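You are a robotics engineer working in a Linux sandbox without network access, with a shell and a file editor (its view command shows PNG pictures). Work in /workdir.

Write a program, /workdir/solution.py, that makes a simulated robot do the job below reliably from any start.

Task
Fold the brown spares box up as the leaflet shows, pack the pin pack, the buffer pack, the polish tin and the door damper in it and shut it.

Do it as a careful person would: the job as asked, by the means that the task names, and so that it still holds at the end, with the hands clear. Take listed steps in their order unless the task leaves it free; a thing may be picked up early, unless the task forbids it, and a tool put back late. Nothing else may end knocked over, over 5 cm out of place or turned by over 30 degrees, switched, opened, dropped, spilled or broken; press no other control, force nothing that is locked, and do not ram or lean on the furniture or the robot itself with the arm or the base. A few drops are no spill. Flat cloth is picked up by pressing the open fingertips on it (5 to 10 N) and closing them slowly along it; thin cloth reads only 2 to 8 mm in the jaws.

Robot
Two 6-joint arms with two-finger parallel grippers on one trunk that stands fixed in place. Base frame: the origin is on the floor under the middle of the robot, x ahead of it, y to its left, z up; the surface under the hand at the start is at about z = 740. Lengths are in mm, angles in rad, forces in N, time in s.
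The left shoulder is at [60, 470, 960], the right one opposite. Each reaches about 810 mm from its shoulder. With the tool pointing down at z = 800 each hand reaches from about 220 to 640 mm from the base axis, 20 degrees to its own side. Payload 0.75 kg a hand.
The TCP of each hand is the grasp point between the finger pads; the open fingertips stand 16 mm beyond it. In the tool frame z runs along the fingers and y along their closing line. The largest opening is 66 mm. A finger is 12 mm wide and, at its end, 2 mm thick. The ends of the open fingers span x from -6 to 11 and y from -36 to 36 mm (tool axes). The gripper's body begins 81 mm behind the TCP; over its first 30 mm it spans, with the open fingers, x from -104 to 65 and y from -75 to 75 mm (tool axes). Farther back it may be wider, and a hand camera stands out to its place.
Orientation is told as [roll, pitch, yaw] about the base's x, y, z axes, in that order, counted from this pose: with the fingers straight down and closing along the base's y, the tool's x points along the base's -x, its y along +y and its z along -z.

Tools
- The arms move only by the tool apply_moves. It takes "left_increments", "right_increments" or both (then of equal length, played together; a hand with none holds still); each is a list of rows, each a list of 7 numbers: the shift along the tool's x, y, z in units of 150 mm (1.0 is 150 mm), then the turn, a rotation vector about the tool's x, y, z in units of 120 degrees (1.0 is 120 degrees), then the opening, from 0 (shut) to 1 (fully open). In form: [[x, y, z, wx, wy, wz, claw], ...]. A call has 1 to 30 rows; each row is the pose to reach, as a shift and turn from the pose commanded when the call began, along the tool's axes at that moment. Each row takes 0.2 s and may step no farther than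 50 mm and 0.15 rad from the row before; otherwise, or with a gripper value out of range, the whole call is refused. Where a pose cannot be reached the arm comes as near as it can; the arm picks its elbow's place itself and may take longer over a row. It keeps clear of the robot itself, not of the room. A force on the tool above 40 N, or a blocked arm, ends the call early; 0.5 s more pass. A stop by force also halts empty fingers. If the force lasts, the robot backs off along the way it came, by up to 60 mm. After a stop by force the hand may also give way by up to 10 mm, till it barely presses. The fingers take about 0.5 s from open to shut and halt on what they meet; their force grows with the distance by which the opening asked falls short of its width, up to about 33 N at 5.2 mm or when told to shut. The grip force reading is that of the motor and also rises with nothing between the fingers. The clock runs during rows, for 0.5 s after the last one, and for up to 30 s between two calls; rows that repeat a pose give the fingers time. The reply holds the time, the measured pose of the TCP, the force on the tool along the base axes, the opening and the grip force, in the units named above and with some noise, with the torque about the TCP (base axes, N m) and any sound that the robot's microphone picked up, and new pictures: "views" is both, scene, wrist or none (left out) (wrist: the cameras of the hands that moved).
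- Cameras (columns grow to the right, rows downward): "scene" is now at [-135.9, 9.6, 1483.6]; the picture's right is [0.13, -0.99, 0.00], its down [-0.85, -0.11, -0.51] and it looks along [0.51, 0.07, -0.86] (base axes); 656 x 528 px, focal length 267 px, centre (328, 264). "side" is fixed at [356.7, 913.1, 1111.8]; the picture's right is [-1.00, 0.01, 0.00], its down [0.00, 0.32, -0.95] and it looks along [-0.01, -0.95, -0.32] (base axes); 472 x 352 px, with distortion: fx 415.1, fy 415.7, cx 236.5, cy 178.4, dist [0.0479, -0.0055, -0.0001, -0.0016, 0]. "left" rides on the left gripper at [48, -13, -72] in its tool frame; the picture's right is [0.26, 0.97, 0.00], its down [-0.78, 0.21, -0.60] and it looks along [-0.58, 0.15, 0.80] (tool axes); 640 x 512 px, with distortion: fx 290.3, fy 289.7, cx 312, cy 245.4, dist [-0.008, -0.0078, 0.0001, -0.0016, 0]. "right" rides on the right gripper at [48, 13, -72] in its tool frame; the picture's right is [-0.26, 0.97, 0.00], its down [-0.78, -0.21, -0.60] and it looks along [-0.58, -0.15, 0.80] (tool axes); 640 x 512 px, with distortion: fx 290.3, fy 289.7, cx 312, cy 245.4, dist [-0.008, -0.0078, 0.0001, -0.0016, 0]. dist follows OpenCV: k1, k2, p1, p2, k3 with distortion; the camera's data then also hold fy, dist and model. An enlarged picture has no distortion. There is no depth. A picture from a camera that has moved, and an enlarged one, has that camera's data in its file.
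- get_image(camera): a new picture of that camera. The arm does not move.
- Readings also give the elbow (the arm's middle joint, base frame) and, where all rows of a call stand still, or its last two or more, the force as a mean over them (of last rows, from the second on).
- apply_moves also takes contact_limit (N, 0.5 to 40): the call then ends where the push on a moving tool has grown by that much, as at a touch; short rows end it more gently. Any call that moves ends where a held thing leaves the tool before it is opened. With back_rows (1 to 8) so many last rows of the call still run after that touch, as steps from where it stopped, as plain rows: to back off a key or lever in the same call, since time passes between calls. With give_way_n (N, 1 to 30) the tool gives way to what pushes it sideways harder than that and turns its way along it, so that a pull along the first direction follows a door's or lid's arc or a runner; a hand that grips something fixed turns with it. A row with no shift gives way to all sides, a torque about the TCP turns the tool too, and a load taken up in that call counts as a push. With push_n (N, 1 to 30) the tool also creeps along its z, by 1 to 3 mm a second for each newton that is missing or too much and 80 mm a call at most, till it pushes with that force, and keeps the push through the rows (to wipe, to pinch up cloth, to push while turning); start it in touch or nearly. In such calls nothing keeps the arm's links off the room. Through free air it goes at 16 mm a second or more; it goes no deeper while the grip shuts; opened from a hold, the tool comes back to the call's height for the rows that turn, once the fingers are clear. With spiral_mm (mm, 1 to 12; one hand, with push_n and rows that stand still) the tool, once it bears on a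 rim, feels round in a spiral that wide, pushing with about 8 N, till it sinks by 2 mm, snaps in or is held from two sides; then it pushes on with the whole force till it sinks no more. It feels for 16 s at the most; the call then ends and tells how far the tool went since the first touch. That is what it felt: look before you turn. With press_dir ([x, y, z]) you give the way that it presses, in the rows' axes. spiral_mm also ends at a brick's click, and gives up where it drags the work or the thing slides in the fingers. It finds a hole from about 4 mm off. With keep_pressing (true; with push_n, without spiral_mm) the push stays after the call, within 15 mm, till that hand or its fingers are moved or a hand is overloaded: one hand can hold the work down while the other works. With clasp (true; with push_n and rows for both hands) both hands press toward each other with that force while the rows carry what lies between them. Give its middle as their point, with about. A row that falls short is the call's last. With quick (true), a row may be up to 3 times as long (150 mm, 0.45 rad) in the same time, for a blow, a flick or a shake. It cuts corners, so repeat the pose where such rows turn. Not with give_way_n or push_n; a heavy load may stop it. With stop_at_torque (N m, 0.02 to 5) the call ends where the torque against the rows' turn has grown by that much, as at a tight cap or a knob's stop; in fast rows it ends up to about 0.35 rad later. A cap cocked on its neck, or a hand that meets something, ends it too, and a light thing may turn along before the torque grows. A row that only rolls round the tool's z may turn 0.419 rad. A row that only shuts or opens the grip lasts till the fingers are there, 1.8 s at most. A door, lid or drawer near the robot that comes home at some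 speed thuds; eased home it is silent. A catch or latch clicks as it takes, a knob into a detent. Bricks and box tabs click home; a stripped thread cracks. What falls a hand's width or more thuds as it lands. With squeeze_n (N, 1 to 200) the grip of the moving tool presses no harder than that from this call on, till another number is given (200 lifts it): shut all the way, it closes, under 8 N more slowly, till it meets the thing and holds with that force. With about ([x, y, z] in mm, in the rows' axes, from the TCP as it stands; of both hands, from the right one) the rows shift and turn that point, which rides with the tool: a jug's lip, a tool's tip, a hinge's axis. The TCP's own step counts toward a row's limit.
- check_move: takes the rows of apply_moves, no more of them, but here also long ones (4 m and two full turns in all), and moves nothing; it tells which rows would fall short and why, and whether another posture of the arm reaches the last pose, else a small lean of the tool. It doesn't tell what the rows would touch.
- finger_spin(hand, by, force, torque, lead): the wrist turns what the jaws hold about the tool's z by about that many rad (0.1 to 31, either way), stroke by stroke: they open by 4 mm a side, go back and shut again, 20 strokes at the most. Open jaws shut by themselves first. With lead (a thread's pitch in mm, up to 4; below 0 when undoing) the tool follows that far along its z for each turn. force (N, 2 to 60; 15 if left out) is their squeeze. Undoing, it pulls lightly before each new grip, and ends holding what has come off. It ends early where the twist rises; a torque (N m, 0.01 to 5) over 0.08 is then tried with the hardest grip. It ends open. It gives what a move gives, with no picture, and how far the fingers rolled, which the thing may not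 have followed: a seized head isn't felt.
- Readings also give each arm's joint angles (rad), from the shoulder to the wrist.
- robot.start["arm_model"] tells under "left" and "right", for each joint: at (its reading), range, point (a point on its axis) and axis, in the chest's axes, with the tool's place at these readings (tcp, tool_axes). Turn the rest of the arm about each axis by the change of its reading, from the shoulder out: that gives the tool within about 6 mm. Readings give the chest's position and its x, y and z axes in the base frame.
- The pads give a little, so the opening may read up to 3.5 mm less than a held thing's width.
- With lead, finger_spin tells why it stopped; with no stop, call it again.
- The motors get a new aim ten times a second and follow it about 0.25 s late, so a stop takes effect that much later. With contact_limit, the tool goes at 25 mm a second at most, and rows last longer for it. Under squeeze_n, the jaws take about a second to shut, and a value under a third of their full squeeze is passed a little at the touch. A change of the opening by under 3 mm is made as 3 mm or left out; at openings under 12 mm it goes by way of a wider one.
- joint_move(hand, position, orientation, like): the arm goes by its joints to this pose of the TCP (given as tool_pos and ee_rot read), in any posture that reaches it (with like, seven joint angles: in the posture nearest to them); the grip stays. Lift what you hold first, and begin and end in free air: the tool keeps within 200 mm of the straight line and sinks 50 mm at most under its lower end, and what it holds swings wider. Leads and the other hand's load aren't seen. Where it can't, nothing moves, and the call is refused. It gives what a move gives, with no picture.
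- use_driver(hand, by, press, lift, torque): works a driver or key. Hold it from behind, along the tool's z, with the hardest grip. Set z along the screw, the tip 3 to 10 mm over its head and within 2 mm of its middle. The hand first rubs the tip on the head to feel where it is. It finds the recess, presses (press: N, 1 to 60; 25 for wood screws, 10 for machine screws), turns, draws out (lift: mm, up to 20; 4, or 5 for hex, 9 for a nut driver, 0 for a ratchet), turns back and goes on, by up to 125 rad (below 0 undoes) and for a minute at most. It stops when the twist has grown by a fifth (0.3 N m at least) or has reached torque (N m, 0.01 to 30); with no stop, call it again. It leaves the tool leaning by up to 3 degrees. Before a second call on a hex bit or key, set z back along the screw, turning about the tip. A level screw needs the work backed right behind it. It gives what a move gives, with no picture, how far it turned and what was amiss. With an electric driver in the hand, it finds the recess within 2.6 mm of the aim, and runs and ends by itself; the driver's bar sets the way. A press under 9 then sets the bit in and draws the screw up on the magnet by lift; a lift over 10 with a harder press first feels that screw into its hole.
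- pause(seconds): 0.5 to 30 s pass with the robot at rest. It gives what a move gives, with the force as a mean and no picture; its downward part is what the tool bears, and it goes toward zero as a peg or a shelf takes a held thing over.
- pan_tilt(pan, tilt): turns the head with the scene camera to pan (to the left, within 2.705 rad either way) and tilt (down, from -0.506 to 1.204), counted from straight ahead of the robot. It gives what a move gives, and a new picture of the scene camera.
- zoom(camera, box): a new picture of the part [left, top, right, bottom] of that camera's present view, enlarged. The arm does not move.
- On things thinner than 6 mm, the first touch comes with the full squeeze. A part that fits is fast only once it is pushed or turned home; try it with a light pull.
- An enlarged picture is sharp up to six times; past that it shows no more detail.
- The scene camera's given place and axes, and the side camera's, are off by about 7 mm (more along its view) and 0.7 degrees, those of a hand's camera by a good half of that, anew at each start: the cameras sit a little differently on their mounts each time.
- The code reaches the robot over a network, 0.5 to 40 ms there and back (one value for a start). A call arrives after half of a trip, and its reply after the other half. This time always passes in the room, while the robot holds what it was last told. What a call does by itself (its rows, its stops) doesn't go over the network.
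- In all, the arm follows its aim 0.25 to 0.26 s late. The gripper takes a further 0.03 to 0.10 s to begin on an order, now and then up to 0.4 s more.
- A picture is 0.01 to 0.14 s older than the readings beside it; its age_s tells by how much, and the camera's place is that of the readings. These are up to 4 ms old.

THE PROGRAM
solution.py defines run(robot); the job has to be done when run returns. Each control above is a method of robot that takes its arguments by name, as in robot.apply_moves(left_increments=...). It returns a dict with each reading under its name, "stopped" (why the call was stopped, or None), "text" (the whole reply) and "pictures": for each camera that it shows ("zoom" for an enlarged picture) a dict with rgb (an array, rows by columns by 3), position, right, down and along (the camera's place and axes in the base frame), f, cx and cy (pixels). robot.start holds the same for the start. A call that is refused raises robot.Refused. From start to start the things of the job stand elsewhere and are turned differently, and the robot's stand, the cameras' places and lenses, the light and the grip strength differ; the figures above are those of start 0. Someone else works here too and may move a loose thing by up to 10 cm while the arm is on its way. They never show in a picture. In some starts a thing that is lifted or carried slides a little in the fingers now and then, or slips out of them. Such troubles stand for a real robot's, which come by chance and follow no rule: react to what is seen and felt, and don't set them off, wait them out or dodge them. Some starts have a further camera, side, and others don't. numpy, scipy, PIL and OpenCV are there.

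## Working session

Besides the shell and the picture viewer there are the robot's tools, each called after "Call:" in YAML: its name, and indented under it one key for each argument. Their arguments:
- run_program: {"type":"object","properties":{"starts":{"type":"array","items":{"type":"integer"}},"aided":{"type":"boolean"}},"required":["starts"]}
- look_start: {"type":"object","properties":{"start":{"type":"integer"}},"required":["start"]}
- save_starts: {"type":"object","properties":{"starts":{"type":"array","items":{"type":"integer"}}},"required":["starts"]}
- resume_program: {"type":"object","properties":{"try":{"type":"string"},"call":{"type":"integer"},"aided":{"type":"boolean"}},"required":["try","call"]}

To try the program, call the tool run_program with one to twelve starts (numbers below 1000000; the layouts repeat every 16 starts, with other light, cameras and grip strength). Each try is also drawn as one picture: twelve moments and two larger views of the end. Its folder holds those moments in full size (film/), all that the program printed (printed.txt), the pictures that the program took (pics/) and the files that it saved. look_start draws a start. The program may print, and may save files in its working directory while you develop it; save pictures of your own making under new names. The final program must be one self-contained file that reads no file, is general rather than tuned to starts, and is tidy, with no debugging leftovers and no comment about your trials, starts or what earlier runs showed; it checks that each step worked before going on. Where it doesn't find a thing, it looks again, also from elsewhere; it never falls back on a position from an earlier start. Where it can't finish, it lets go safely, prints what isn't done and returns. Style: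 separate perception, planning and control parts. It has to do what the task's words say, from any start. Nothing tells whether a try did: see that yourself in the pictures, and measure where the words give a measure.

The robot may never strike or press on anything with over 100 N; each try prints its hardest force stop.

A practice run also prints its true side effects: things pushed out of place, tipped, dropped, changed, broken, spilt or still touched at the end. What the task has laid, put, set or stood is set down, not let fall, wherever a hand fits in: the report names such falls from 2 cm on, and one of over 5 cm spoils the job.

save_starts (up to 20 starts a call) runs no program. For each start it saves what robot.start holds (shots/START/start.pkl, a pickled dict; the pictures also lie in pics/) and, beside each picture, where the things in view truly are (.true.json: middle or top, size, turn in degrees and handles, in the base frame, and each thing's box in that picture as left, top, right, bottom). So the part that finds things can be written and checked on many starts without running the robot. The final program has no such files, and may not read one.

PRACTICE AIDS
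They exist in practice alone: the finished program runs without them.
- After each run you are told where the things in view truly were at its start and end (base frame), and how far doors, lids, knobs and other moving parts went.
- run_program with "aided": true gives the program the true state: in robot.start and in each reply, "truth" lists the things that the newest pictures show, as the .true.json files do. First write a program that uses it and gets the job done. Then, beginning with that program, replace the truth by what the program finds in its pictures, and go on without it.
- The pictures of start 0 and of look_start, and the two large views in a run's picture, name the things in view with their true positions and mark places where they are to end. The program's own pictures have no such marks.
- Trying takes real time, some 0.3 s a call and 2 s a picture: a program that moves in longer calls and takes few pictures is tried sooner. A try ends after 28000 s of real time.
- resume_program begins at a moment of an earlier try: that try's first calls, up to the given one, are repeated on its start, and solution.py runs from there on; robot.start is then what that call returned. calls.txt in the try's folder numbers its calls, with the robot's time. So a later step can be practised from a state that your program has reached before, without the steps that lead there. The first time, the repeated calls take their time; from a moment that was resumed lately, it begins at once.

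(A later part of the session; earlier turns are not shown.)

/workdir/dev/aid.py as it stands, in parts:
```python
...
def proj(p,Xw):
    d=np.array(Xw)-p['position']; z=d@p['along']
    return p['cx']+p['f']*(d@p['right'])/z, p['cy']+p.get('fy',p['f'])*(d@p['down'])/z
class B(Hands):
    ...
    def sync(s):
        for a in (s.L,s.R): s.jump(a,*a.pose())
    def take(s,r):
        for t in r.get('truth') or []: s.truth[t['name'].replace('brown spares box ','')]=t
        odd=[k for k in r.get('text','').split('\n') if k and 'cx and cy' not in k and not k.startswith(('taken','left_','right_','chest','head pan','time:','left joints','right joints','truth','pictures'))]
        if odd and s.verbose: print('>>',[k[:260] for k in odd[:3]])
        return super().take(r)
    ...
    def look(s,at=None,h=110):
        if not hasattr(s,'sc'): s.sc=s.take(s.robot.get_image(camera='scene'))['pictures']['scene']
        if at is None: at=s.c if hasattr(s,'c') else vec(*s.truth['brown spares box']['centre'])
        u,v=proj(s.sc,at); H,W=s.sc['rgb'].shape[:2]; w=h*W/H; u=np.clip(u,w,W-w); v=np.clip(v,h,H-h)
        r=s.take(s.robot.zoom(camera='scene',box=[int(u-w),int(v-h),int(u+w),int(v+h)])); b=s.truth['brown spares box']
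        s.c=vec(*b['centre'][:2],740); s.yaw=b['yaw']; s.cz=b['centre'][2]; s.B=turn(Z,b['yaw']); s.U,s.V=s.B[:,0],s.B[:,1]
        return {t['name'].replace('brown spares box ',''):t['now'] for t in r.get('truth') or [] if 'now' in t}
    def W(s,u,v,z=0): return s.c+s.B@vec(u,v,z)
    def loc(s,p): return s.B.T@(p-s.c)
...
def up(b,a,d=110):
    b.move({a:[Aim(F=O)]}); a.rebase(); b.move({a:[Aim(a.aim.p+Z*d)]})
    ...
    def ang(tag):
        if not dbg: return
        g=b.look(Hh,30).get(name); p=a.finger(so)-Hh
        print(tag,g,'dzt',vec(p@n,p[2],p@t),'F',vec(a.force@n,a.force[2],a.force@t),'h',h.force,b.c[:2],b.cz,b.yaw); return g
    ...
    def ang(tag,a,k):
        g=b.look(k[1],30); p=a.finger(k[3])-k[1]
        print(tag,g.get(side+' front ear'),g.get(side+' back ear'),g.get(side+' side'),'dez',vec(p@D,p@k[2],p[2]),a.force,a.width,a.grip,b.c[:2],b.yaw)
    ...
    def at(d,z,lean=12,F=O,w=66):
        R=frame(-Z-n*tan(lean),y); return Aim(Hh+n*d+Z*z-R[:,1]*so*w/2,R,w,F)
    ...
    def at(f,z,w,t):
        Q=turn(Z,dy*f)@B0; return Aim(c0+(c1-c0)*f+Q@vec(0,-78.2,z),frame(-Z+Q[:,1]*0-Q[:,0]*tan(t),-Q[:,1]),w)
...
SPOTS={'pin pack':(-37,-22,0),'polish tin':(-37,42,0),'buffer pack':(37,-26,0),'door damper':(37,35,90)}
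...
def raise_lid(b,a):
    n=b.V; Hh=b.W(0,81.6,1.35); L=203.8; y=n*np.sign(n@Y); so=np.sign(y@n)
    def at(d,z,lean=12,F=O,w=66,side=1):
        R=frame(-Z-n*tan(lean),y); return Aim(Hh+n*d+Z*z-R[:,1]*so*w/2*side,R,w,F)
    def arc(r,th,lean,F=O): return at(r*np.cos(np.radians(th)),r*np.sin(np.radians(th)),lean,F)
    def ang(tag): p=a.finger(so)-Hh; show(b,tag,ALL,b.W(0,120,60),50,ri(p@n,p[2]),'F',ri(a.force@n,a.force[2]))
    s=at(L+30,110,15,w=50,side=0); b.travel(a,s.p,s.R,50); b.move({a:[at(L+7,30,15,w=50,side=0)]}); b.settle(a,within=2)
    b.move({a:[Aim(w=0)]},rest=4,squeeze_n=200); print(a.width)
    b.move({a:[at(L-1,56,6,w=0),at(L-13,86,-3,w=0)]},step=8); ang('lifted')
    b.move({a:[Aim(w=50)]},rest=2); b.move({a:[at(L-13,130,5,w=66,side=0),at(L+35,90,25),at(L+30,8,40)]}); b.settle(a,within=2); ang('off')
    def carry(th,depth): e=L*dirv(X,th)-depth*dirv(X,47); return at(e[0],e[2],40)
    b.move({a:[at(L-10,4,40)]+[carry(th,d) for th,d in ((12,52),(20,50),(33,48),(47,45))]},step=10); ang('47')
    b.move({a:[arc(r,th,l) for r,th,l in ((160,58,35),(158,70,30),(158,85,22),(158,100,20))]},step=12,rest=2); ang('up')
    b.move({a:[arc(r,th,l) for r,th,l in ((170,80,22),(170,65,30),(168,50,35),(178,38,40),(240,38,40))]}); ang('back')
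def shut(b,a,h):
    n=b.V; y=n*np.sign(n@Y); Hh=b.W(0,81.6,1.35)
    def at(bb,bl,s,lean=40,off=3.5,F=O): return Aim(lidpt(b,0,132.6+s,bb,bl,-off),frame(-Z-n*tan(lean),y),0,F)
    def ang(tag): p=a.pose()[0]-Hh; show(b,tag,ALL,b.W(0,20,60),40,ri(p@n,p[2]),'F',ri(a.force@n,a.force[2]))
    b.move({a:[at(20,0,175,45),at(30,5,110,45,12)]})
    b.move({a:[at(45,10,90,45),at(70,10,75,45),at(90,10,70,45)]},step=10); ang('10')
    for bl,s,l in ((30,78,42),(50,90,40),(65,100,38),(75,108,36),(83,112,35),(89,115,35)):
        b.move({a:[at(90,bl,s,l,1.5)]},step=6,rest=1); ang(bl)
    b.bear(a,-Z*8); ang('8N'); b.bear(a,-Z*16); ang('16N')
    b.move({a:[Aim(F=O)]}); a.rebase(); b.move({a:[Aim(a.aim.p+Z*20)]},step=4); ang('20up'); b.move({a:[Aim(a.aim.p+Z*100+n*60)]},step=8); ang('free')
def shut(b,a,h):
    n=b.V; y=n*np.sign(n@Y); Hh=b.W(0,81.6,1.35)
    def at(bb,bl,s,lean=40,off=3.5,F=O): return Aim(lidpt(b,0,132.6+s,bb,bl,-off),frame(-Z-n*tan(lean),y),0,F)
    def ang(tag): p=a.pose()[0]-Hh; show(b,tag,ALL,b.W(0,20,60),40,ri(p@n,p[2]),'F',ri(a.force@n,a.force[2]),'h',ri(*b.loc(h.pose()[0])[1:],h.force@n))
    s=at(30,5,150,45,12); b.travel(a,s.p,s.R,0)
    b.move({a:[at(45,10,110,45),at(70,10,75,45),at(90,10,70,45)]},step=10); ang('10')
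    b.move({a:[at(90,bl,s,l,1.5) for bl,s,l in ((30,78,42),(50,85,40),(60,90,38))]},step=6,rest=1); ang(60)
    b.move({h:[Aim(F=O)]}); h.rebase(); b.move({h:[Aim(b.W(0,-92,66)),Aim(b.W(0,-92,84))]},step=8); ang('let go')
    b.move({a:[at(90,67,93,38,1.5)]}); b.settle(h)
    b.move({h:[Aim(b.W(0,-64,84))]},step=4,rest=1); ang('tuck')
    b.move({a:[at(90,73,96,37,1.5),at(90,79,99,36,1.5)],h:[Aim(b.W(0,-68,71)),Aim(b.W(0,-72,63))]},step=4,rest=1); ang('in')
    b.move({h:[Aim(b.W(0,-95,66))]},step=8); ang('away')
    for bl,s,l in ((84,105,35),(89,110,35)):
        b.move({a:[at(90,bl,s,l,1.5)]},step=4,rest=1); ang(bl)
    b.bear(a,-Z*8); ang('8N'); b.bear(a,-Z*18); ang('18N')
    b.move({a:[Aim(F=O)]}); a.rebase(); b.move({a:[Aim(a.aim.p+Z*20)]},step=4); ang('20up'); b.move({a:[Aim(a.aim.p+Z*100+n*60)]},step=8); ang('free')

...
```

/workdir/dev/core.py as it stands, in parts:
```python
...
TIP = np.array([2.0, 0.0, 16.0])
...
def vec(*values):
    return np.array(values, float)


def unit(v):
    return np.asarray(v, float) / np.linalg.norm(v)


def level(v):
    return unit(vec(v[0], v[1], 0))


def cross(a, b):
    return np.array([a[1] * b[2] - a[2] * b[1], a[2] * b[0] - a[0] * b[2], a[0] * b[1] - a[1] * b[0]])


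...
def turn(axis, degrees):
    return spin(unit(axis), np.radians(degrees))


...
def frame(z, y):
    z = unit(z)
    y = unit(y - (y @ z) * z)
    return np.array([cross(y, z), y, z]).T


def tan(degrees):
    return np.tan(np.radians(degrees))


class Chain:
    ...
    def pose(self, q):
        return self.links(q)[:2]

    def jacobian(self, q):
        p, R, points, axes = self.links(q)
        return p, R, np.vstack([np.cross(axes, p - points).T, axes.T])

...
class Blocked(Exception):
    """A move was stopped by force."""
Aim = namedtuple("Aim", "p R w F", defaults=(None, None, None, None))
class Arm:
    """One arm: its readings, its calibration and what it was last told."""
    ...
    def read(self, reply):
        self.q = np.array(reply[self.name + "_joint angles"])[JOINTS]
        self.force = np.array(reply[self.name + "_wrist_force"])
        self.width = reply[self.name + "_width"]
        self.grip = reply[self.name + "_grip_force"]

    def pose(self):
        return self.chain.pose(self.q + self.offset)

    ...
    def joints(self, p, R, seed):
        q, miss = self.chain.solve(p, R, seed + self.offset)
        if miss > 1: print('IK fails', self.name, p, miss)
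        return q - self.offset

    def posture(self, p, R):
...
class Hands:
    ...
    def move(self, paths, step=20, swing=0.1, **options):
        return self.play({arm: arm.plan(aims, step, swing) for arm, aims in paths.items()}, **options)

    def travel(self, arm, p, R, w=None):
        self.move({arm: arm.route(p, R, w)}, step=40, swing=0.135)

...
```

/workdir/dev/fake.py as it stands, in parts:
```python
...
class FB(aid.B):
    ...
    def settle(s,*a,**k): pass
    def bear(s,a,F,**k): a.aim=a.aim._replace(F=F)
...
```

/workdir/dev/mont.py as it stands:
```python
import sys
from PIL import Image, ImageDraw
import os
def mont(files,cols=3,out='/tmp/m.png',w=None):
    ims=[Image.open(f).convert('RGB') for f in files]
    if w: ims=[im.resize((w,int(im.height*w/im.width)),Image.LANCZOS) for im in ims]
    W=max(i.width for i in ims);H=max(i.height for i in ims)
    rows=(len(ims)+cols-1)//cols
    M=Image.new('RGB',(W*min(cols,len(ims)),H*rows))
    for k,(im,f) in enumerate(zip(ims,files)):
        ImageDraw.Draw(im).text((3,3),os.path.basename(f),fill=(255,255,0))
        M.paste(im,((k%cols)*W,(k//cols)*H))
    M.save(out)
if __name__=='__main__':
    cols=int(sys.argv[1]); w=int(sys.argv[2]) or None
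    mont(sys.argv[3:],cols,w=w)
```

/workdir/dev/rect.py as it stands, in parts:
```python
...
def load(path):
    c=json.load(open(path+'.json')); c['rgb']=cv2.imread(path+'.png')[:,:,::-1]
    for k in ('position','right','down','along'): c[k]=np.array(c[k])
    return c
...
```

View /workdir/runs/043_start11/film.png

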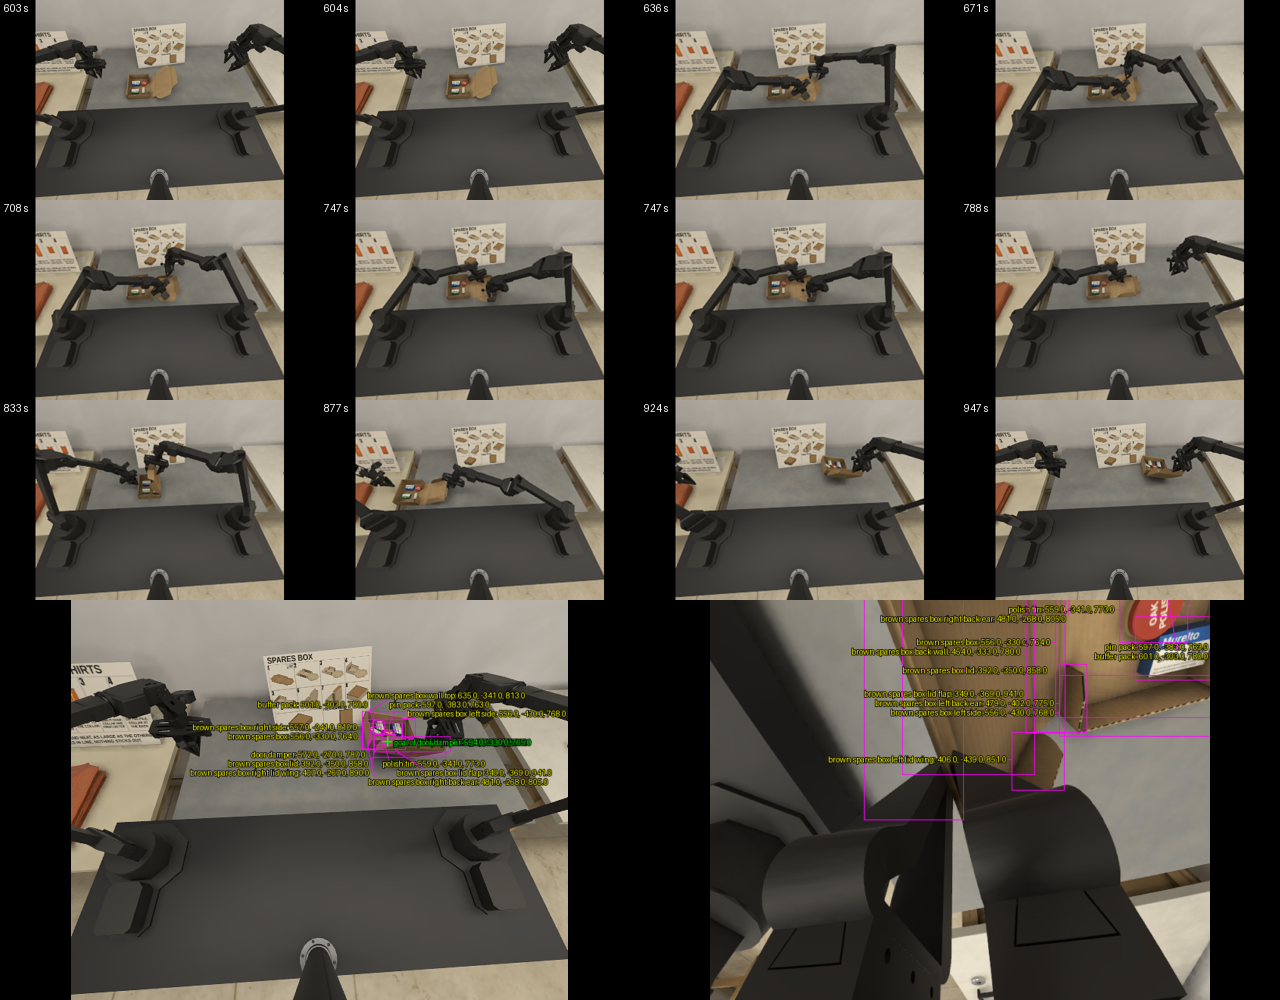

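```bash
cd /workdir; python3 - <<'EOF'
s=open('dev/aid.py').read()
s=s.replace("""(158,85,22),(158,100,20))]},step=12,rest=2); ang('up')""","""(158,85,22),(158,106,22))]},step=12,rest=8); ang('up')""")
s=s.replace("""((170,80,22),(170,65,30),(168,50,35),(178,38,40),(240,38,40))]})""","""((170,80,22),(170,65,30),(168,50,35),(178,38,40),(290,34,40))]})""")
i=s.rindex('def shut')
s=s[:i]+s[i:].replace("""    s=at(30,5,150,45,12); b.travel(a,s.p,s.R,0)
""","""    s=at(20,0,190,45); b.travel(a,s.p,s.R,0); b.move({a:[at(30,5,130,45,15)]})
""")
open('dev/aid.py','w').write(s)
s=open('dev/core.py').read()
s=s.replace("if miss > 1: print('IK fails', self.name, p, miss)","if miss > 1: raise Blocked('out of reach')")
open('dev/core.py','w').write(s)
EOF
grep -n "zoom" runs/043_start11/calls.txt | tail -22
```

```text
573:573 771.3 s zoom
578:578 783.8 s zoom
582:582 789.5 s zoom
592:592 800.6 s zoom
603:603 818.1 s zoom
607:607 823.6 s zoom
609:609 828.8 s zoom
611:611 832.7 s zoom
613:613 836.4 s zoom
617:617 845.3 s zoom
626:626 866.5 s zoom
629:629 875.3 s zoom
631:631 876.8 s zoom
634:634 890.1 s zoom
636:636 892.3 s zoom
638:638 893.3 s zoom
640:640 895.1 s zoom
645:645 898.7 s zoom
649:649 911.6 s zoom
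651:651 916.6 s zoom
656:656 926.6 s zoom
658:658 947.1 s zoom
```

```bash
cd /workdir; cat > solution.py <<'EOF'
import sys; sys.path.insert(0,'/workdir/dev')
from aid import *
def run(robot):
    b=B(robot); b.sync(); b.look(); L,R=b.L,b.R
    pt=b.W(0,-79,54); Q=frame(b.V*tan(35)-Z,-b.V)
    b.travel(L,pt+Z*50,Q,0); b.move({L:[Aim(pt+Z*10,w=0)]}); b.settle(L)
    b.move({L:[Aim(pt),Aim(F=-Z*4)]},step=4,rest=2); b.bear(L,-Z*15); print(b.loc(L.pose()[0]))
    try:
        raise_lid(b,R); shut(b,R,L)
    except Blocked: up(b,R)
    b.travel(R,vec(330,-350,950),frame(-Z,X))
    up(b,L); b.travel(L,vec(330,330,950),frame(-Z,Y)); print(b.look(h=40)); robot.pause(seconds=20); print(b.look(h=30))
EOF
```

```text
(no output)
```

Call:
resume_program:
  try: "043_start11"
  call: 592
  aided: true

```text
start 11: the program ran to its end; ended at 914 s after 64 calls; force stops 0; side effects: none; picture: runs/044_start11/film.png
truly, at the start (base frame, mm): brown spares box middle [359.0, 10.0, 741.0], turned 178.0 degrees; pin pack middle [294.0, 256.0, 750.0], turned 78.0 degrees; brown spares box inside top [359.0, 9.0, 743.0], turned 178.0 degrees; buffer pack middle [474.0, 258.0, 749.0], turned 151.0 degrees; polish tin middle [575.0, 207.0, 749.0], turned -77.0 degrees; door damper middle [378.0, 284.0, 748.0], turned -62.0 degrees; brown spares box back wall middle [356.0, -97.0, 741.0], turned to -0.0 degrees (shut 90.0, open 0.0); brown spares box right side middle [237.0, 14.0, 741.0], turned to 0.0 degrees (shut 90.0, open 0.0); brown spares box front wall middle [362.0, 118.0, 741.0], turned to -0.0 degrees (shut 90.0, open 0.0); brown spares box left side middle [481.0, 7.0, 741.0], turned to 0.0 degrees (shut 90.0, open 0.0); brown spares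 box right back ear middle [234.0, -93.0, 741.0], turned to 0.0 degrees (shut 90.0, open 0.0); brown spares box wall top middle [363.0, 146.0, 741.0], turned to -0.0 degrees (shut 90.0, open 0.0); brown spares box left back ear middle [478.0, -100.0, 741.0], turned to 0.0 degrees (shut 90.0, open 0.0); brown spares box right front ear middle [240.0, 121.0, 741.0], turned to -0.0 degrees (shut 90.0, open 0.0); brown spares box left front ear middle [484.0, 114.0, 741.0], turned to -0.0 degrees (shut 90.0, open 0.0); brown spares box inner wall middle [363.0, 175.0, 741.0], turned to -0.0 degrees (shut 90.0, open 0.0)
truly, at the end (base frame, mm): brown spares box middle [391.0, 80.0, 741.0], turned 179.0 degrees; pin pack middle [429.0, 101.0, 753.0], turned 88.0 degrees; brown spares box inside top [390.0, 78.0, 743.0], turned 179.0 degrees; buffer pack middle [354.0, 105.0, 752.0], turned 89.0 degrees; polish tin middle [427.0, 33.0, 752.0], turned -107.0 degrees; door damper middle [353.0, 42.0, 751.0], turned 179.0 degrees; brown spares box wall top middle [392.0, 159.0, 793.0], turned to 83.2 degrees (shut 90.0, open 0.0); brown spares box right front ear middle [324.0, 159.0, 767.0], turned to 89.6 degrees (shut 90.0, open 0.0); brown spares box front wall middle [392.0, 162.0, 767.0], turned to 89.5 degrees (shut 90.0, open 0.0); brown spares box inner wall middle [391.0, 155.0, 768.0], turned to 96.0 degrees (shut 90.0, open 0.0); brown spares box lid flap middle [391.0, 150.0, 765.0], turned to 85.2 degrees (shut 90.0, open 0.0); brown spares box lid middle [390.0, 73.0, 789.0], turned to 94.6 degrees (shut 90.0, open 0.0); brown spares box right side middle [294.0, 81.0, 767.0], turned to 89.8 degrees (shut 90.0, open 0.0); brown spares box right lid wing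 middle [302.0, 77.0, 770.0], turned to 101.1 degrees (shut 90.0, open 0.0); brown spares box left lid wing middle [478.0, 74.0, 770.0], turned to 102.3 degrees (shut 90.0, open 0.0); brown spares box left side middle [487.0, 79.0, 767.0], turned to 89.7 degrees (shut 90.0, open 0.0)
truly, parts that move: brown spares box back wall turns from 90 (shut) to 0 (open) degrees: -0 at the start, -0 to 90.7 on the way, 88.4 at the end; brown spares box right side turns from 90 (shut) to 0 (open) degrees: 0 at the start, 0 to 89.8 on the way, 89.8 at the end; brown spares box front wall turns from 90 (shut) to 0 (open) degrees: -0 at the start, -0 to 90.5 on the way, 89.5 at the end; brown spares box left side turns from 90 (shut) to 0 (open) degrees: 0 at the start, 0 to 89.7 on the way, 89.7 at the end; brown spares box right back ear turns from 90 (shut) to 0 (open) degrees: 0 at the start, 0 to 95.5 on the way, 95.4 at the end; brown spares box wall top turns from 90 (shut) to 0 (open) degrees: -0 at the start, -0 to 83.9 on the way, 83.2 at the end; brown spares box left back ear turns from 90 (shut) to 0 (open) degrees: 0 at the start, 0 to 94 on the way, 94 at the end; brown spares box right front ear turns from 90 (shut) to 0 (open) degrees: -0 at the start, -0 to 90.8 on the way, 89.6 at the end
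[ -1.8 -80.2  53.3]
2.0
lifted -99 8 69 102 101 -99 -99 | 191 87 F 2 1 | 387 44 742.0 180.0
off -99 7 55 102 101 -99 -99 | 233 7 F 0 1 | 386 44 741.0 180.0
47 -99 13 57 102 101 -99 -99 | 108 113 F -1 -3 | 386 44 742.0 180.0
up -99 15 53 102 101 -99 -99 | -33 154 F 17 6 | 388 47 741.0 180.0
back -99 8 52 -99 -99 94 96 | 241 161 F -1 -1 | 388 47 741.0 180.0
50 91 48 52 | -62 104 F 6 1 h -81 53 -2 | 388 47 741.0 180.0
let go 91 55 52 | -77 96 F 5 2 h -110 115 -2 | 388 56 741.0 179.0
85 91 55 82 | -78 96 F 5 2 h -74 103 -4 | 388 57 741.0 179.0
103 91 55 94 | -78 96 F 7 2 h -67 98 -4 | 388 57 741.0 179.0
in 90 76 110 | -106 73 F 6 5 h -77 60 -2 | 391 69 741.0 180.0
away 89 77 96 | -107 72 F 6 4 h -94 67 3 | 391 69 741.0 180.0
84 91 82 96 | -128 64 F 7 3 h -95 67 1 | 391 79 741.0 179.0
89 90 88 92 | -141 54 F 6 3 h -85 68 1 | 391 80 741.0 179.0
10N 88 94 86 | -139 46 F -3 8 h -84 68 2 | 391 80 741.0 179.0
20up -99 95 85 | -143 67 F -1 -3 h -84 69 1 | 391 80 741.0 179.0
free -99 95 85 | -80 167 F -6 -2 h -84 69 1 | 391 80 741.0 179.0
{'wall top': 83.2, 'right front ear': 89.6, 'front wall': 89.5, 'inner wall': 96.0, 'lid flap': 85.2, 'lid': 94.6, 'right side': 89.8, 'right lid wing': 101.1, 'left lid wing': 102.3, 'left side': 89.7}
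{'wall top': 83.2, 'right front ear': 89.6, 'front wall': 89.5, 'inner wall': 96.0, 'lid flap': 85.2, 'lid': 94.6, 'right side': 89.8, 'right lid wing': 101.1, 'left lid wing': 102.3, 'left side': 89.7}
```

View /workdir/runs/044_start11/film.png

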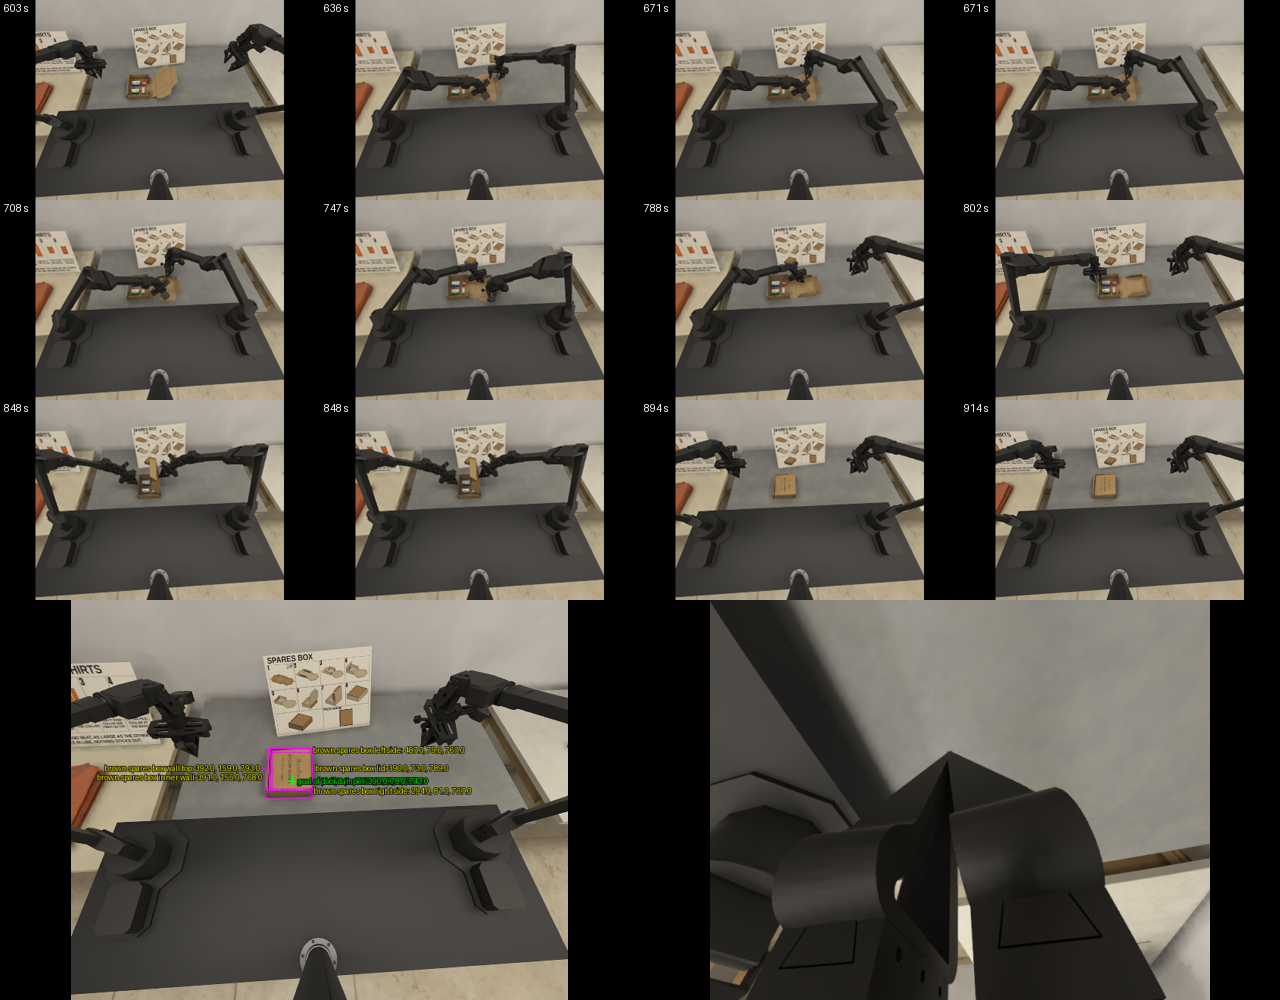

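```bash
cd /workdir; ls runs/044_start11/pics/*zoom.png | tail -12 > /tmp/l; python3 dev/mont.py 4 330 $(cat /tmp/l)
```

```text
(no output)
```

View /tmp/m.png

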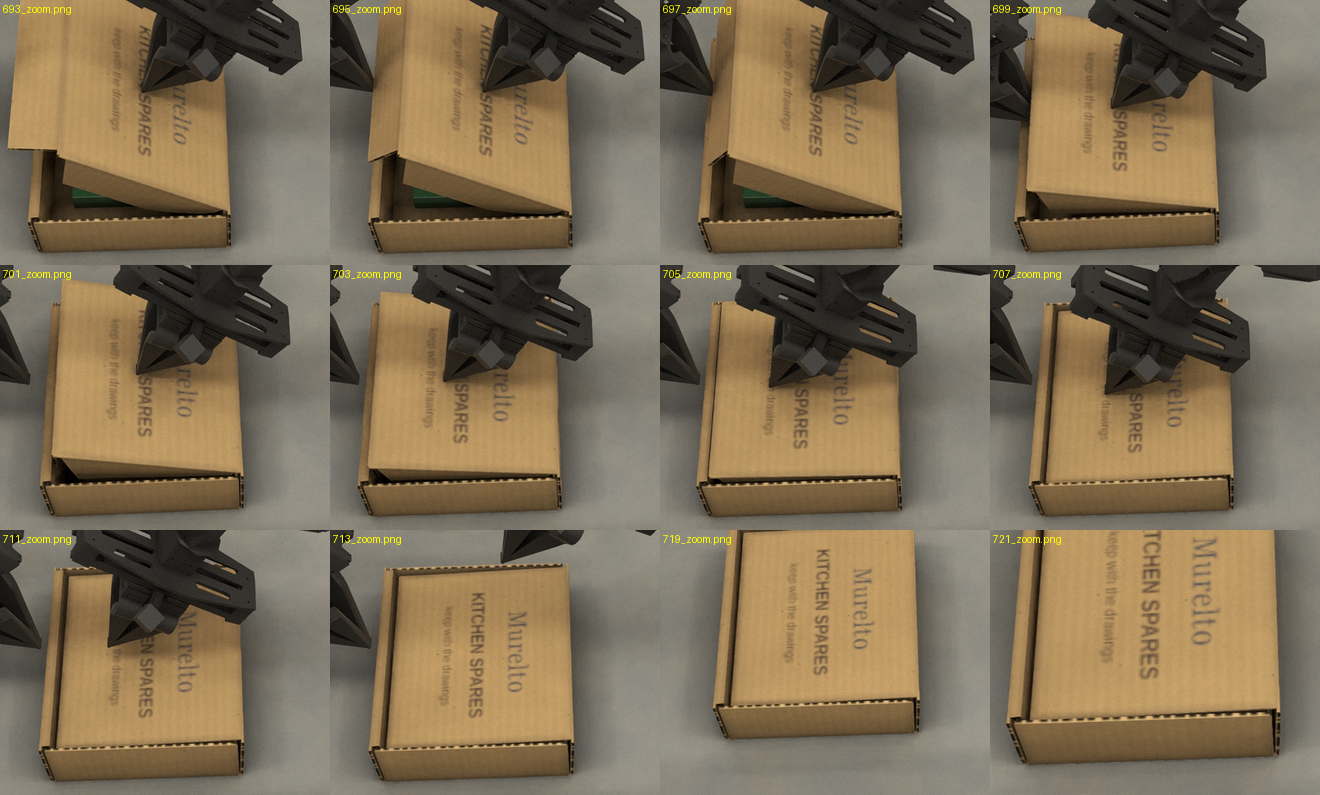

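```bash
cd /workdir; cat dev/an3.py; cat runs/007_start11/solution.py; cat dev/rect2.py; python3 - <<'EOF'
import pickle,numpy as np
np.set_printoptions(precision=2,suppress=True,linewidth=200)
for s in range(16):
    d=pickle.load(open(f'shots/{s}/start.pkl','rb')); p=d['pictures']['scene']; l=d['pictures']['left']
    print(s,np.array(p['position']).round(),round(p['f']),p['rgb'].shape[:2],p.get('dist'),d['head pan, tilt'],'|',round(l['f']),l['rgb'].shape[:2],np.array(d['left_tool_pos']).round(),np.array(d['right_tool_pos']).round(),'side' in d['pictures'])
print(d.keys(),p.keys(),l.keys())
EOF
```

```text
import sys; sys.path.insert(0,'/workdir/dev')
from lib import *
from kin import *
from scipy.optimize import least_squares
for d in sys.argv[1:]:
  m,out=pickle.load(open(d+'/cal.pkl','rb'))
  for h in ('left','right'):
    K=Kin({'arm_model':m},h); D=[o for o in out if o[0]==h and o[9]>0.85*o[10] and o[9]>90]
    def grav(q):
        p,R,J,P=K.fk(q,True); Ax=J[3:].T
        ms=[(1,(P[1]+P[2])/2,0.8),(2,(P[2]+P[3])/2,0.4),(3,(P[3]+P[4])/2,0.25),(4,P[5],0.1),(5,p+R@A(-15,0,-110),0.6)]
        return np.array([sum(Ax[j]@np.cross((c-P[j])/1000,[0,0,-9.81*w]) for k,c,w in ms if k>=j) for j in range(6)])
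    G=[grav(o[1]) for o in D]
    def res(x,mode):
        r=[]
        for (h_,q,qc,p,Q,Rc,pc,Rt,pt,*_),g in zip(D,G):
            dq=x[:6].copy()
            if mode>=1: dq+=x[12:18]*g
            if mode>=2: dq+=x[18:24]*np.tanh(g/0.03)
            if mode>=3: dq+=x[24:30]*np.sign(qc-q-A(0,-.022,-.003,0,0,0))
            p0,R0_=K.fk(q); p1,R1=K.fk(q+dq); dR=R1@R0_.T
            Rm=dR@Rc@Rot.from_rotvec(x[9:12]).as_matrix(); pm=p1+dR@(pc-p)+dR@(p-p0)+R1@x[6:9]
            tip=A(0,0,100)
            r.append(np.r_[pt+Rt@tip-pm-Rm@tip,150*rv(Rt@Rm.T)])
        return np.r_[np.ravel(r),x[:6]*10,x[6:9]*.1,x[9:12]*50,x[12:]*20]
    for mode in (0,1,2,3):
        s=least_squares(res,np.zeros(30),args=(mode,)); r=s.fun[:6*len(D)].reshape(-1,6)
        print(d[-7:],h,len(D),mode,'rms',r.std(0),'dq',1000*s.x[:6],'cam',s.x[6:9],1000*s.x[9:12],*( [1000*s.x[12+6*k:18+6*k] for k in range(mode)]))
import sys; sys.path.insert(0,'/workdir/dev')
from lib import *
from kin import *
def run(robot):
    b=Bot(robot); K={h:Kin(robot.start,h) for h in ('left','right')}
    c,B=b.boxframe(); rng=np.random.default_rng(1)
    log=[]
    b.jm('right',A(330,-400,1000),R0)
    for h,s in (('left',1),('right',-1)):
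        n=0
        while n<22:
            yaw=rng.uniform(-120,120)-50*s; tilt=rng.uniform(0,40); az=np.radians(rng.uniform(-100,100)-50*s)
            R=rot([np.sin(az),-np.cos(az),0],tilt)@rot(Z,yaw)@R0
            look=R@A(-0.3,-0.1*s*-1,0.9)
            tgt=c+B@A(rng.uniform(-80,80),rng.uniform(-120,120),0)
            cam=tgt-look/np.linalg.norm(look)*rng.uniform(200,330)
            p=cam-R@A(48,-13*s,-72)
            q,e=K[h].ik(p,R,[0.7,0.33,1.72,0,0.89,0])
            if e>0.1 or p[2]<830 or p[0]>480 or p[0]<250 or np.any(q<K[h].lim[:,0]+.1) or np.any(q>K[h].lim[:,1]-.1) or abs(q[4])<0.25 or abs(q[3])>1.4: continue
            try: b.jm(h,p,R,like=[*q[:2],0,*q[2:]])
            except robot.Refused as ex: print(ex); continue
            r=b.move(**{h:[(None,)]},views='wrist')
            log.append((h,q,r)); n+=1
        b.jm(h,A(330,400*s,1000),R0)
    pickle.dump((robot.start,log),open('log.pkl','wb'))
import sys; sys.path.insert(0,'/workdir/dev')
import numpy as np, cv2, pickle
from model import project, campose
out=[]
for s in range(16):
    st=pickle.load(open(f'/workdir/shots/{s}/start.pkl','rb')); cam=st['pictures']['scene']; R,p=campose(cam)
    xs=np.arange(850,100,-2.5); ys=np.arange(620,-720,-2.5)
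    P=np.stack(np.broadcast_arrays(xs[:,None],ys[None,:],740.),-1)
    q=project(cam,(P-p)@R).astype(np.float32)-0.5
    im=cv2.remap(np.ascontiguousarray(cam['rgb']),q[...,0],q[...,1],cv2.INTER_LINEAR)
    for x in range(200,900,100): r=int((850-x)/2.5); cv2.line(im,(0,r),(8 if x!=600 else 536,r),(255,255,0),1)
    for y in range(-600,700,100): c=int((620-y)/2.5); cv2.line(im,(c,285),(c,300),(255,255,0) if y else (255,0,0),1)
    cv2.line(im,(int(220/2.5),0),(int(220/2.5),300),(0,255,0),1)
    cv2.putText(im,str(s),(5,20),0,0.7,(255,0,0),2); out.append(im)
cv2.imwrite('/tmp/m.png',np.vstack([np.hstack(out[i:i+3]+[out[0]*0]*(3-len(out[i:i+3]))) for i in range(0,16,3)])[...,::-1])
0 [-136.   10. 1484.] 267 (528, 656) None [0.134, 1.033] | 290 (512, 640) [ 419.  324. 1012.] [290.   5. 945.] True
1 [-122.   13. 1502.] 280 (528, 656) None [0.147, 0.803] | 290 (512, 640) [387. 214. 989.] [ 385. -164.  971.] True
2 [-125.   -4. 1496.] 320 (528, 656) None [-0.052, 0.874] | 290 (512, 640) [ 304.  182. 1072.] [ 287.  -41. 1050.] True
3 [-137.  -29. 1488.] 280 (528, 656) None [-0.391, 0.974] | 290 (512, 640) [ 275.   94. 1073.] [ 390. -264. 1017.] True
4 [-133.   -3. 1486.] 280 (528, 656) None [-0.037, 1.002] | 290 (512, 640) [420. 336. 979.] [ 354.  -28. 1034.] True
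5 [-132.   -5. 1487.] 288 (528, 656) None [-0.068, 0.984] | 290 (512, 640) [ 334.  118. 1003.] [ 329. -130.  990.] True
6 [-136.   12. 1484.] 339 (528, 656) None [0.171, 1.023] | 290 (512, 640) [ 270.  106. 1065.] [ 321. -149. 1032.] True
7 [-142.   16. 1479.] 281 (528, 656) None [0.236, 1.1] | 290 (512, 640) [ 455.  331. 1027.] [ 286.  -44. 1059.] True
8 [-122.   12. 1501.] 256 (528, 656) None [0.145, 0.812] | 290 (512, 640) [ 332.  124. 1033.] [ 446. -290.  995.] True
9 [-131.  -17. 1490.] 294 (528, 656) None [-0.215, 0.946] | 290 (512, 640) [ 274.   96. 1063.] [ 391. -252.  998.] True
10 [-135.    7. 1484.] 339 (528, 656) None [0.094, 1.023] | 290 (512, 640) [ 353.  225. 1022.] [ 336. -112.  991.] True
11 [-136.   -4. 1483.] 304 (528, 656) None [-0.056, 1.044] | 290 (512, 640) [ 314.  334. 1073.] [353.  -8. 966.] True
12 [-128.   -7. 1492.] 333 (528, 656) None [-0.087, 0.916] | 290 (512, 640) [386. 160. 982.] [ 322. -149. 1038.] True
13 [-139.   -2. 1480.] 252 (528, 656) None [-0.038, 1.084] | 290 (512, 640) [ 311.  171. 1061.] [ 375. -185. 1012.] True
14 [-142.    1. 1478.] 303 (528, 656) None [0.014, 1.119] | 290 (512, 640) [337. 109. 997.] [ 362. -208. 1010.] True
15 [-138.   -3. 1481.] 319 (528, 656) None [-0.045, 1.066] | 290 (512, 640) [ 347.   69. 1033.] [ 368. -198. 1038.] True
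dict_keys(['stopped', 'text', 'time', 'left_tool_pos', 'left_ee_rot', 'left_wrist_force', 'left_moment', 'left_width', 'left_grip_force', 'left_joint angles', 'left_elbow', 'right_tool_pos', 'right_ee_rot', 'right_wrist_force', 'right_moment', 'right_width', 'right_grip_force', 'right_joint angles', 'right_elbow', 'chest position', 'chest axes', 'head pan, tilt', 'pictures', 'arm_model']) dict_keys(['position', 'right', 'down', 'along', 'f', 'cx', 'cy', 'age_s', 'rgb']) dict_keys(['position', 'right', 'down', 'along', 'f', 'cx', 'cy', 'fy', 'dist', 'model', 'age_s', 'rgb'])
```

```bash
cd /workdir; python3 - <<'EOF'
import json,glob
S={}
for s in range(16):
    for f in glob.glob(f'shots/{s}/pics/*.true.json'):
        for t in json.load(open(f))['things']:
            if 'size' in t: S.setdefault(t['name'],set()).add(tuple(t['size']))
print(S)
EOF
cat > /tmp/info.py <<'EOF'
import sys; sys.path.insert(0,'/workdir/dev')
from core import *
import pickle
np.set_printoptions(precision=1,suppress=True,linewidth=200)
st=pickle.load(open('/workdir/shots/11/start.pkl','rb'))
arms=[Arm(st,n) for n in ('left','right')]
def reach(a,p,R): return np.linalg.norm(p-R@TIP-R@Z*200-a.shoulder)
def feas(a,p,R):
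    if not 250<reach(a,p,R)<575: return False
    q=a.posture(p,R); return bool((q>a.chain.limits[:,0]+.15).all() and (q<a.chain.limits[:,1]-.15).all())
def views(a,c,pattern):
    s=1 if a.name=='left' else -1; d=level(c-a.shoulder); out=[]
    for roll,tilt,lean,dist in pattern:
        R=turn(cross(d,Z),tilt)@turn(d,lean)@turn(Z,roll)@frame(-Z,cross(Z,d))
        look=R@unit(vec(-.5,.15*s,.85)); p=c-look*dist-R@(vec(48,-13*s,-72)-TIP)
        p[0]=np.clip(p[0],270,430); p[2]=max(p[2],840); n=0
        while not feas(a,p,R) and n<40:
            p=p+10*level(vec(330,a.shoulder[1]*.5,0)-p); n+=1
        cam=p+R@(vec(48,-13*s,-72)-TIP); off=np.degrees(np.arccos(unit(c-cam)@(R@unit(vec(-.58,.15*s,.8)))))
        out.append((p,R,n,off,np.linalg.norm(c-cam)))
    return out
def skew(v): return np.array([[0,-v[2],v[1]],[v[2],0,-v[0]],[-v[1],v[0],0]])
def analyse(c,pattern,show=False):
    H=np.diag(1/np.r_[[.04]*6,[4]*3,[.007]*3,[.04]*6,[4]*3,[.007]*3,10,10,.02]**2)
    for k,a in enumerate(arms):
        for p,R,n,off,dist in views(a,c,pattern):
            q=a.posture(p,R)
            if show: print(a.name,p,np.degrees(q).round(),n,round(off),round(dist))
            if off>45 or n>=40: continue
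            J=np.zeros((6,27)); J[:,12*k:12*k+6]=a.chain.jacobian(q)[2]; J[:3,12*k+6:12*k+9]=R; J[3:,12*k+9:12*k+12]=R
            J[:2,24:26]=-np.eye(2); J[:3,26]=-cross(Z,p-c); J[5,26]=-1
            W=np.diag(1/np.r_[[.6]*3,[.0025]*3]); H+=(W@J).T@(W@J)
    C=np.linalg.inv(H); res=[]
    for k,a in enumerate(arms):
        e=[]
        for p,R in ([(vec(400,100,745),frame(-Z,Y)),(vec(480,50,770),frame(-Z-Y*.4,X)),(vec(350,-70,745),frame(-Z-Y*.6,X)),(vec(550,250,750),frame(-Z,X))] if k==0 else
                    [(vec(490,-60,745),frame(-Z,X)),(vec(270,-60,745),frame(-Z,X)),(vec(400,-250,745),frame(-Z,Y)),(vec(390,60,800),frame(-Z+Y*.7,Y))]):
            J=np.zeros((3,27)); J[:,12*k:12*k+6]=a.chain.jacobian(a.posture(p,R))[2][:3]; J[:2,24:26]=-np.eye(2); J[:,26]=-cross(Z,p-c)
            e.append(np.sqrt(np.trace(J@C@J.T)))
        res.append(np.array(e))
    return res
P1=[(0,0,0,260),(70,25,0,260),(-70,25,0,260),(30,-5,25,240),(-30,-5,-25,240),(110,35,-20,240),(-110,35,20,240),(0,15,0,330)]
P2=[(-110,35,20,240),(-80,5,-15,240),(-40,25,20,300),(0,-10,0,230),(0,15,0,330),(40,25,-20,300),(80,5,15,240),(110,35,-20,240)]
P3=[(-140,35,0,240),(-90,10,-15,240),(-60,30,25,300),(-20,-10,-20,230),(20,-10,20,330),(60,30,-25,300),(90,10,15,240),(140,35,0,240)]
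for P in (P1,P2,P3):
    for c in (vec(360,-50,740),vec(450,-300,740),vec(274,-280,740)): print(c,analyse(c,P))
analyse(vec(450,-300,740),P3,True)
EOF
python3 /tmp/info.py
```

```text
{'brown spares box': {(193.0, 163.0, 3.0)}, 'pin pack': {(62.0, 40.0, 20.0)}, 'brown spares box inside': {(166.0, 126.0)}, 'buffer pack': {(55.0, 36.0, 18.0)}, 'polish tin': {(47.0, 47.0, 19.0)}, 'door damper': {(69.0, 20.0, 17.0)}, 'leaflet': {(420.0, 193.0, 265.0)}}
[360. -50. 740.] [array([0.7, 0.8, 0.7, 0.9]), array([1. , 0.6, 0.7, 0.8])]
[ 450. -300.  740.] [array([0.9, 0.8, 0.9, 1. ]), array([1. , 0.8, 0.6, 1. ])]
[ 274. -280.  740.] [array([0.9, 0.9, 0.9, 1.2]), array([1.1, 0.8, 0.7, 1. ])]
[360. -50. 740.] [array([0.7, 0.8, 0.7, 0.9]), array([0.9, 0.6, 0.6, 0.8])]
[ 450. -300.  740.] [array([0.9, 0.8, 0.9, 1. ]), array([0.9, 0.8, 0.6, 1. ])]
[ 274. -280.  740.] [array([0.9, 0.9, 0.9, 1.1]), array([1.1, 0.8, 0.7, 1. ])]
[360. -50. 740.] [array([0.6, 0.7, 0.6, 0.8]), array([0.8, 0.5, 0.6, 0.7])]
[ 450. -300.  740.] [array([0.7, 0.7, 0.7, 0.8]), array([0.8, 0.7, 0.5, 0.9])]
[ 274. -280.  740.] [array([0.9, 0.9, 0.9, 1.1]), array([1. , 0.7, 0.6, 0.9])]
left [ 405.4 -124.1  859.6] [  59.   51.   52.    3.   42. -146.] 12 34 302
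left [387.  -23.9 840. ] [  51.   51.   50.   18.   73. -108.] 20 41 371
left [ 368.6 -108.3  858.8] [ 71.  52.  52. -36.  56. -30.] 5 3 338
left [367.4  59.7 851.4] [ 47.  51.  49.  16.  95. -36.] 30 32 456
left [316.9  31.  910.8] [ 68.  43.  53. -19.  96.  23.] 33 43 456
left [ 363.4 -105.4  898.3] [53. 49. 49. 35. 62. 31.] 10 15 362
left [345.7 -52.3 840. ] [ 67.  49.  53. -17.  69. 100.] 30 65 323
left [ 390.2 -128.8  876.6] [ 61.  49.  53.   2.  43. 136.] 18 42 304
right [ 430.  -275.6  876.6] [ 29.   3. 130. -15.  13. 159.] 0 5 240
right [ 415.3 -204.   840. ] [ 45.  24. 100. -22.  55. 125.] 0 6 243
right [ 330.1 -284.3  898.3] [ 16. -11. 142.  55.  36.   3.] 4 5 297
right [ 380.4 -245.   840. ] [ 43.  28.  94. -16.  75.  44.] 0 6 234
right [ 394.8 -402.8  938.3] [  2.  11.  99.  15.  86. -43.] 0 5 330
right [ 314.5 -302.6  858.8] [ 59.  -0. 141. -57.  47.  25.] 6 17 279
right [ 430. -409.  840.] [  -0.   13.  116.   23.   50. -131.] 0 11 249
right [ 430.  -372.9  859.6] [ 11.   0. 138.  46.  10. 164.] 0 9 242
```

```bash
cd /workdir; cat > solution.py <<'EOF'
import sys; sys.path.insert(0,'/workdir/dev')
from aid import *
P3=[(-130,35,0,240),(-90,10,-15,240),(-60,30,25,300),(-20,-10,-20,230),(20,-10,20,330),(60,30,-25,300),(90,10,15,240),(130,35,0,240)]
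def feas(a,p,R):
    if not 250<reach(a,p,R)<575: return False
    q=a.posture(p,R); return bool((q>a.chain.limits[:,0]+.15).all() and (q<a.chain.limits[:,1]-.15).all())
def views(a,c):
    s=1 if a.name=='left' else -1; d=level(c-a.shoulder); out=[]
    for roll,tilt,lean,dist in P3:
        R=turn(cross(d,Z),tilt)@turn(d,lean)@turn(Z,roll)@frame(-Z,cross(Z,d))
        look=R@unit(vec(-.5,.15*s,.85)); p=c-look*dist-R@(vec(48,-13*s,-72)-TIP)
        p[0]=np.clip(p[0],270,430); p[2]=max(p[2],850); n=0
        while not feas(a,p,R) and n<40:
            p=p+10*level(vec(330,a.shoulder[1]*.5,0)-p); n+=1
        if n<40: out.append((p,R))
    return out
def run(robot):
    b=B(robot,{'left':[0]*6,'right':[0]*6}); L,R=b.L,b.R; out={'start':{k:v for k,v in robot.start.items() if k!='pictures'},'views':[],'tips':[]}
    park=lambda a: b.travel(a,vec(330,a.shoulder[1],1000),frame(-Z,Y))
    park(L); park(R)
    r=b.take(robot.pan_tilt(pan=0,tilt=0.95)); b.sc=out['scene']=r['pictures']['scene']
    def zoom(pts):
        q=np.array([proj(b.sc,p) for p in pts]); m=(q.min(0)+q.max(0))/2; H,W=b.sc['rgb'].shape[:2]; h=max(np.ptp(q[:,1]),np.ptp(q[:,0])*H/W)/2; h=min(max(h,44),H/2); w=h*W/H
        u=np.clip(m[0],w,W-w); v=np.clip(m[1],h,H-h); return b.take(robot.zoom(camera='scene',box=[int(u-w),int(v-h),int(u+w),int(v+h)]))
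    out['table']=zoom([vec(x,y,740) for x in (150,700) for y in (-560,480)])['pictures']['zoom']
    out['truth']=dict(b.truth); t=b.truth['brown spares box']; b.c=vec(*t['centre'][:2],740); b.B=turn(Z,t['yaw'])
    out['blank']=zoom([b.W(u,v) for u in (-160,160) for v in (-205,340)])['pictures']['zoom']
    out['items']=zoom([vec(*b.truth[n]['centre'])+vec(i,j,0) for n in SPOTS for i in (-50,50) for j in (-50,50)])['pictures']['zoom']
    c=b.W(0,60)
    for a in (L,R):
        for p,Q in views(a,c):
            b.travel(a,p,Q); b.move({a:[Aim(p)]},rest=1,views='wrist'); out['views'].append((a.name,a.q.copy(),b.last['pictures'][a.name],b.last[a.name+'_tool_pos'],b.last[a.name+'_ee_rot']))
        for p,Q in ([(vec(400,90,795),frame(-Z,Y)),(vec(380,-70,795),frame(-Z-Y*.6,X))] if a is L else [(vec(420,-60,795),frame(-Z,X)),(vec(390,-250,795),frame(-Z,Y))]):
            b.travel(a,p+Z*60,Q); b.move({a:[Aim(p)]},rest=1); r=zoom([p]); out['tips'].append((a.name,a.q.copy(),a.width,r['pictures']['zoom']))
        b.move({a:[Aim(p+Z*80)]}); park(a)
    pickle.dump(out,open('data.pkl','wb'))
EOF
```

```text
(no output)
```

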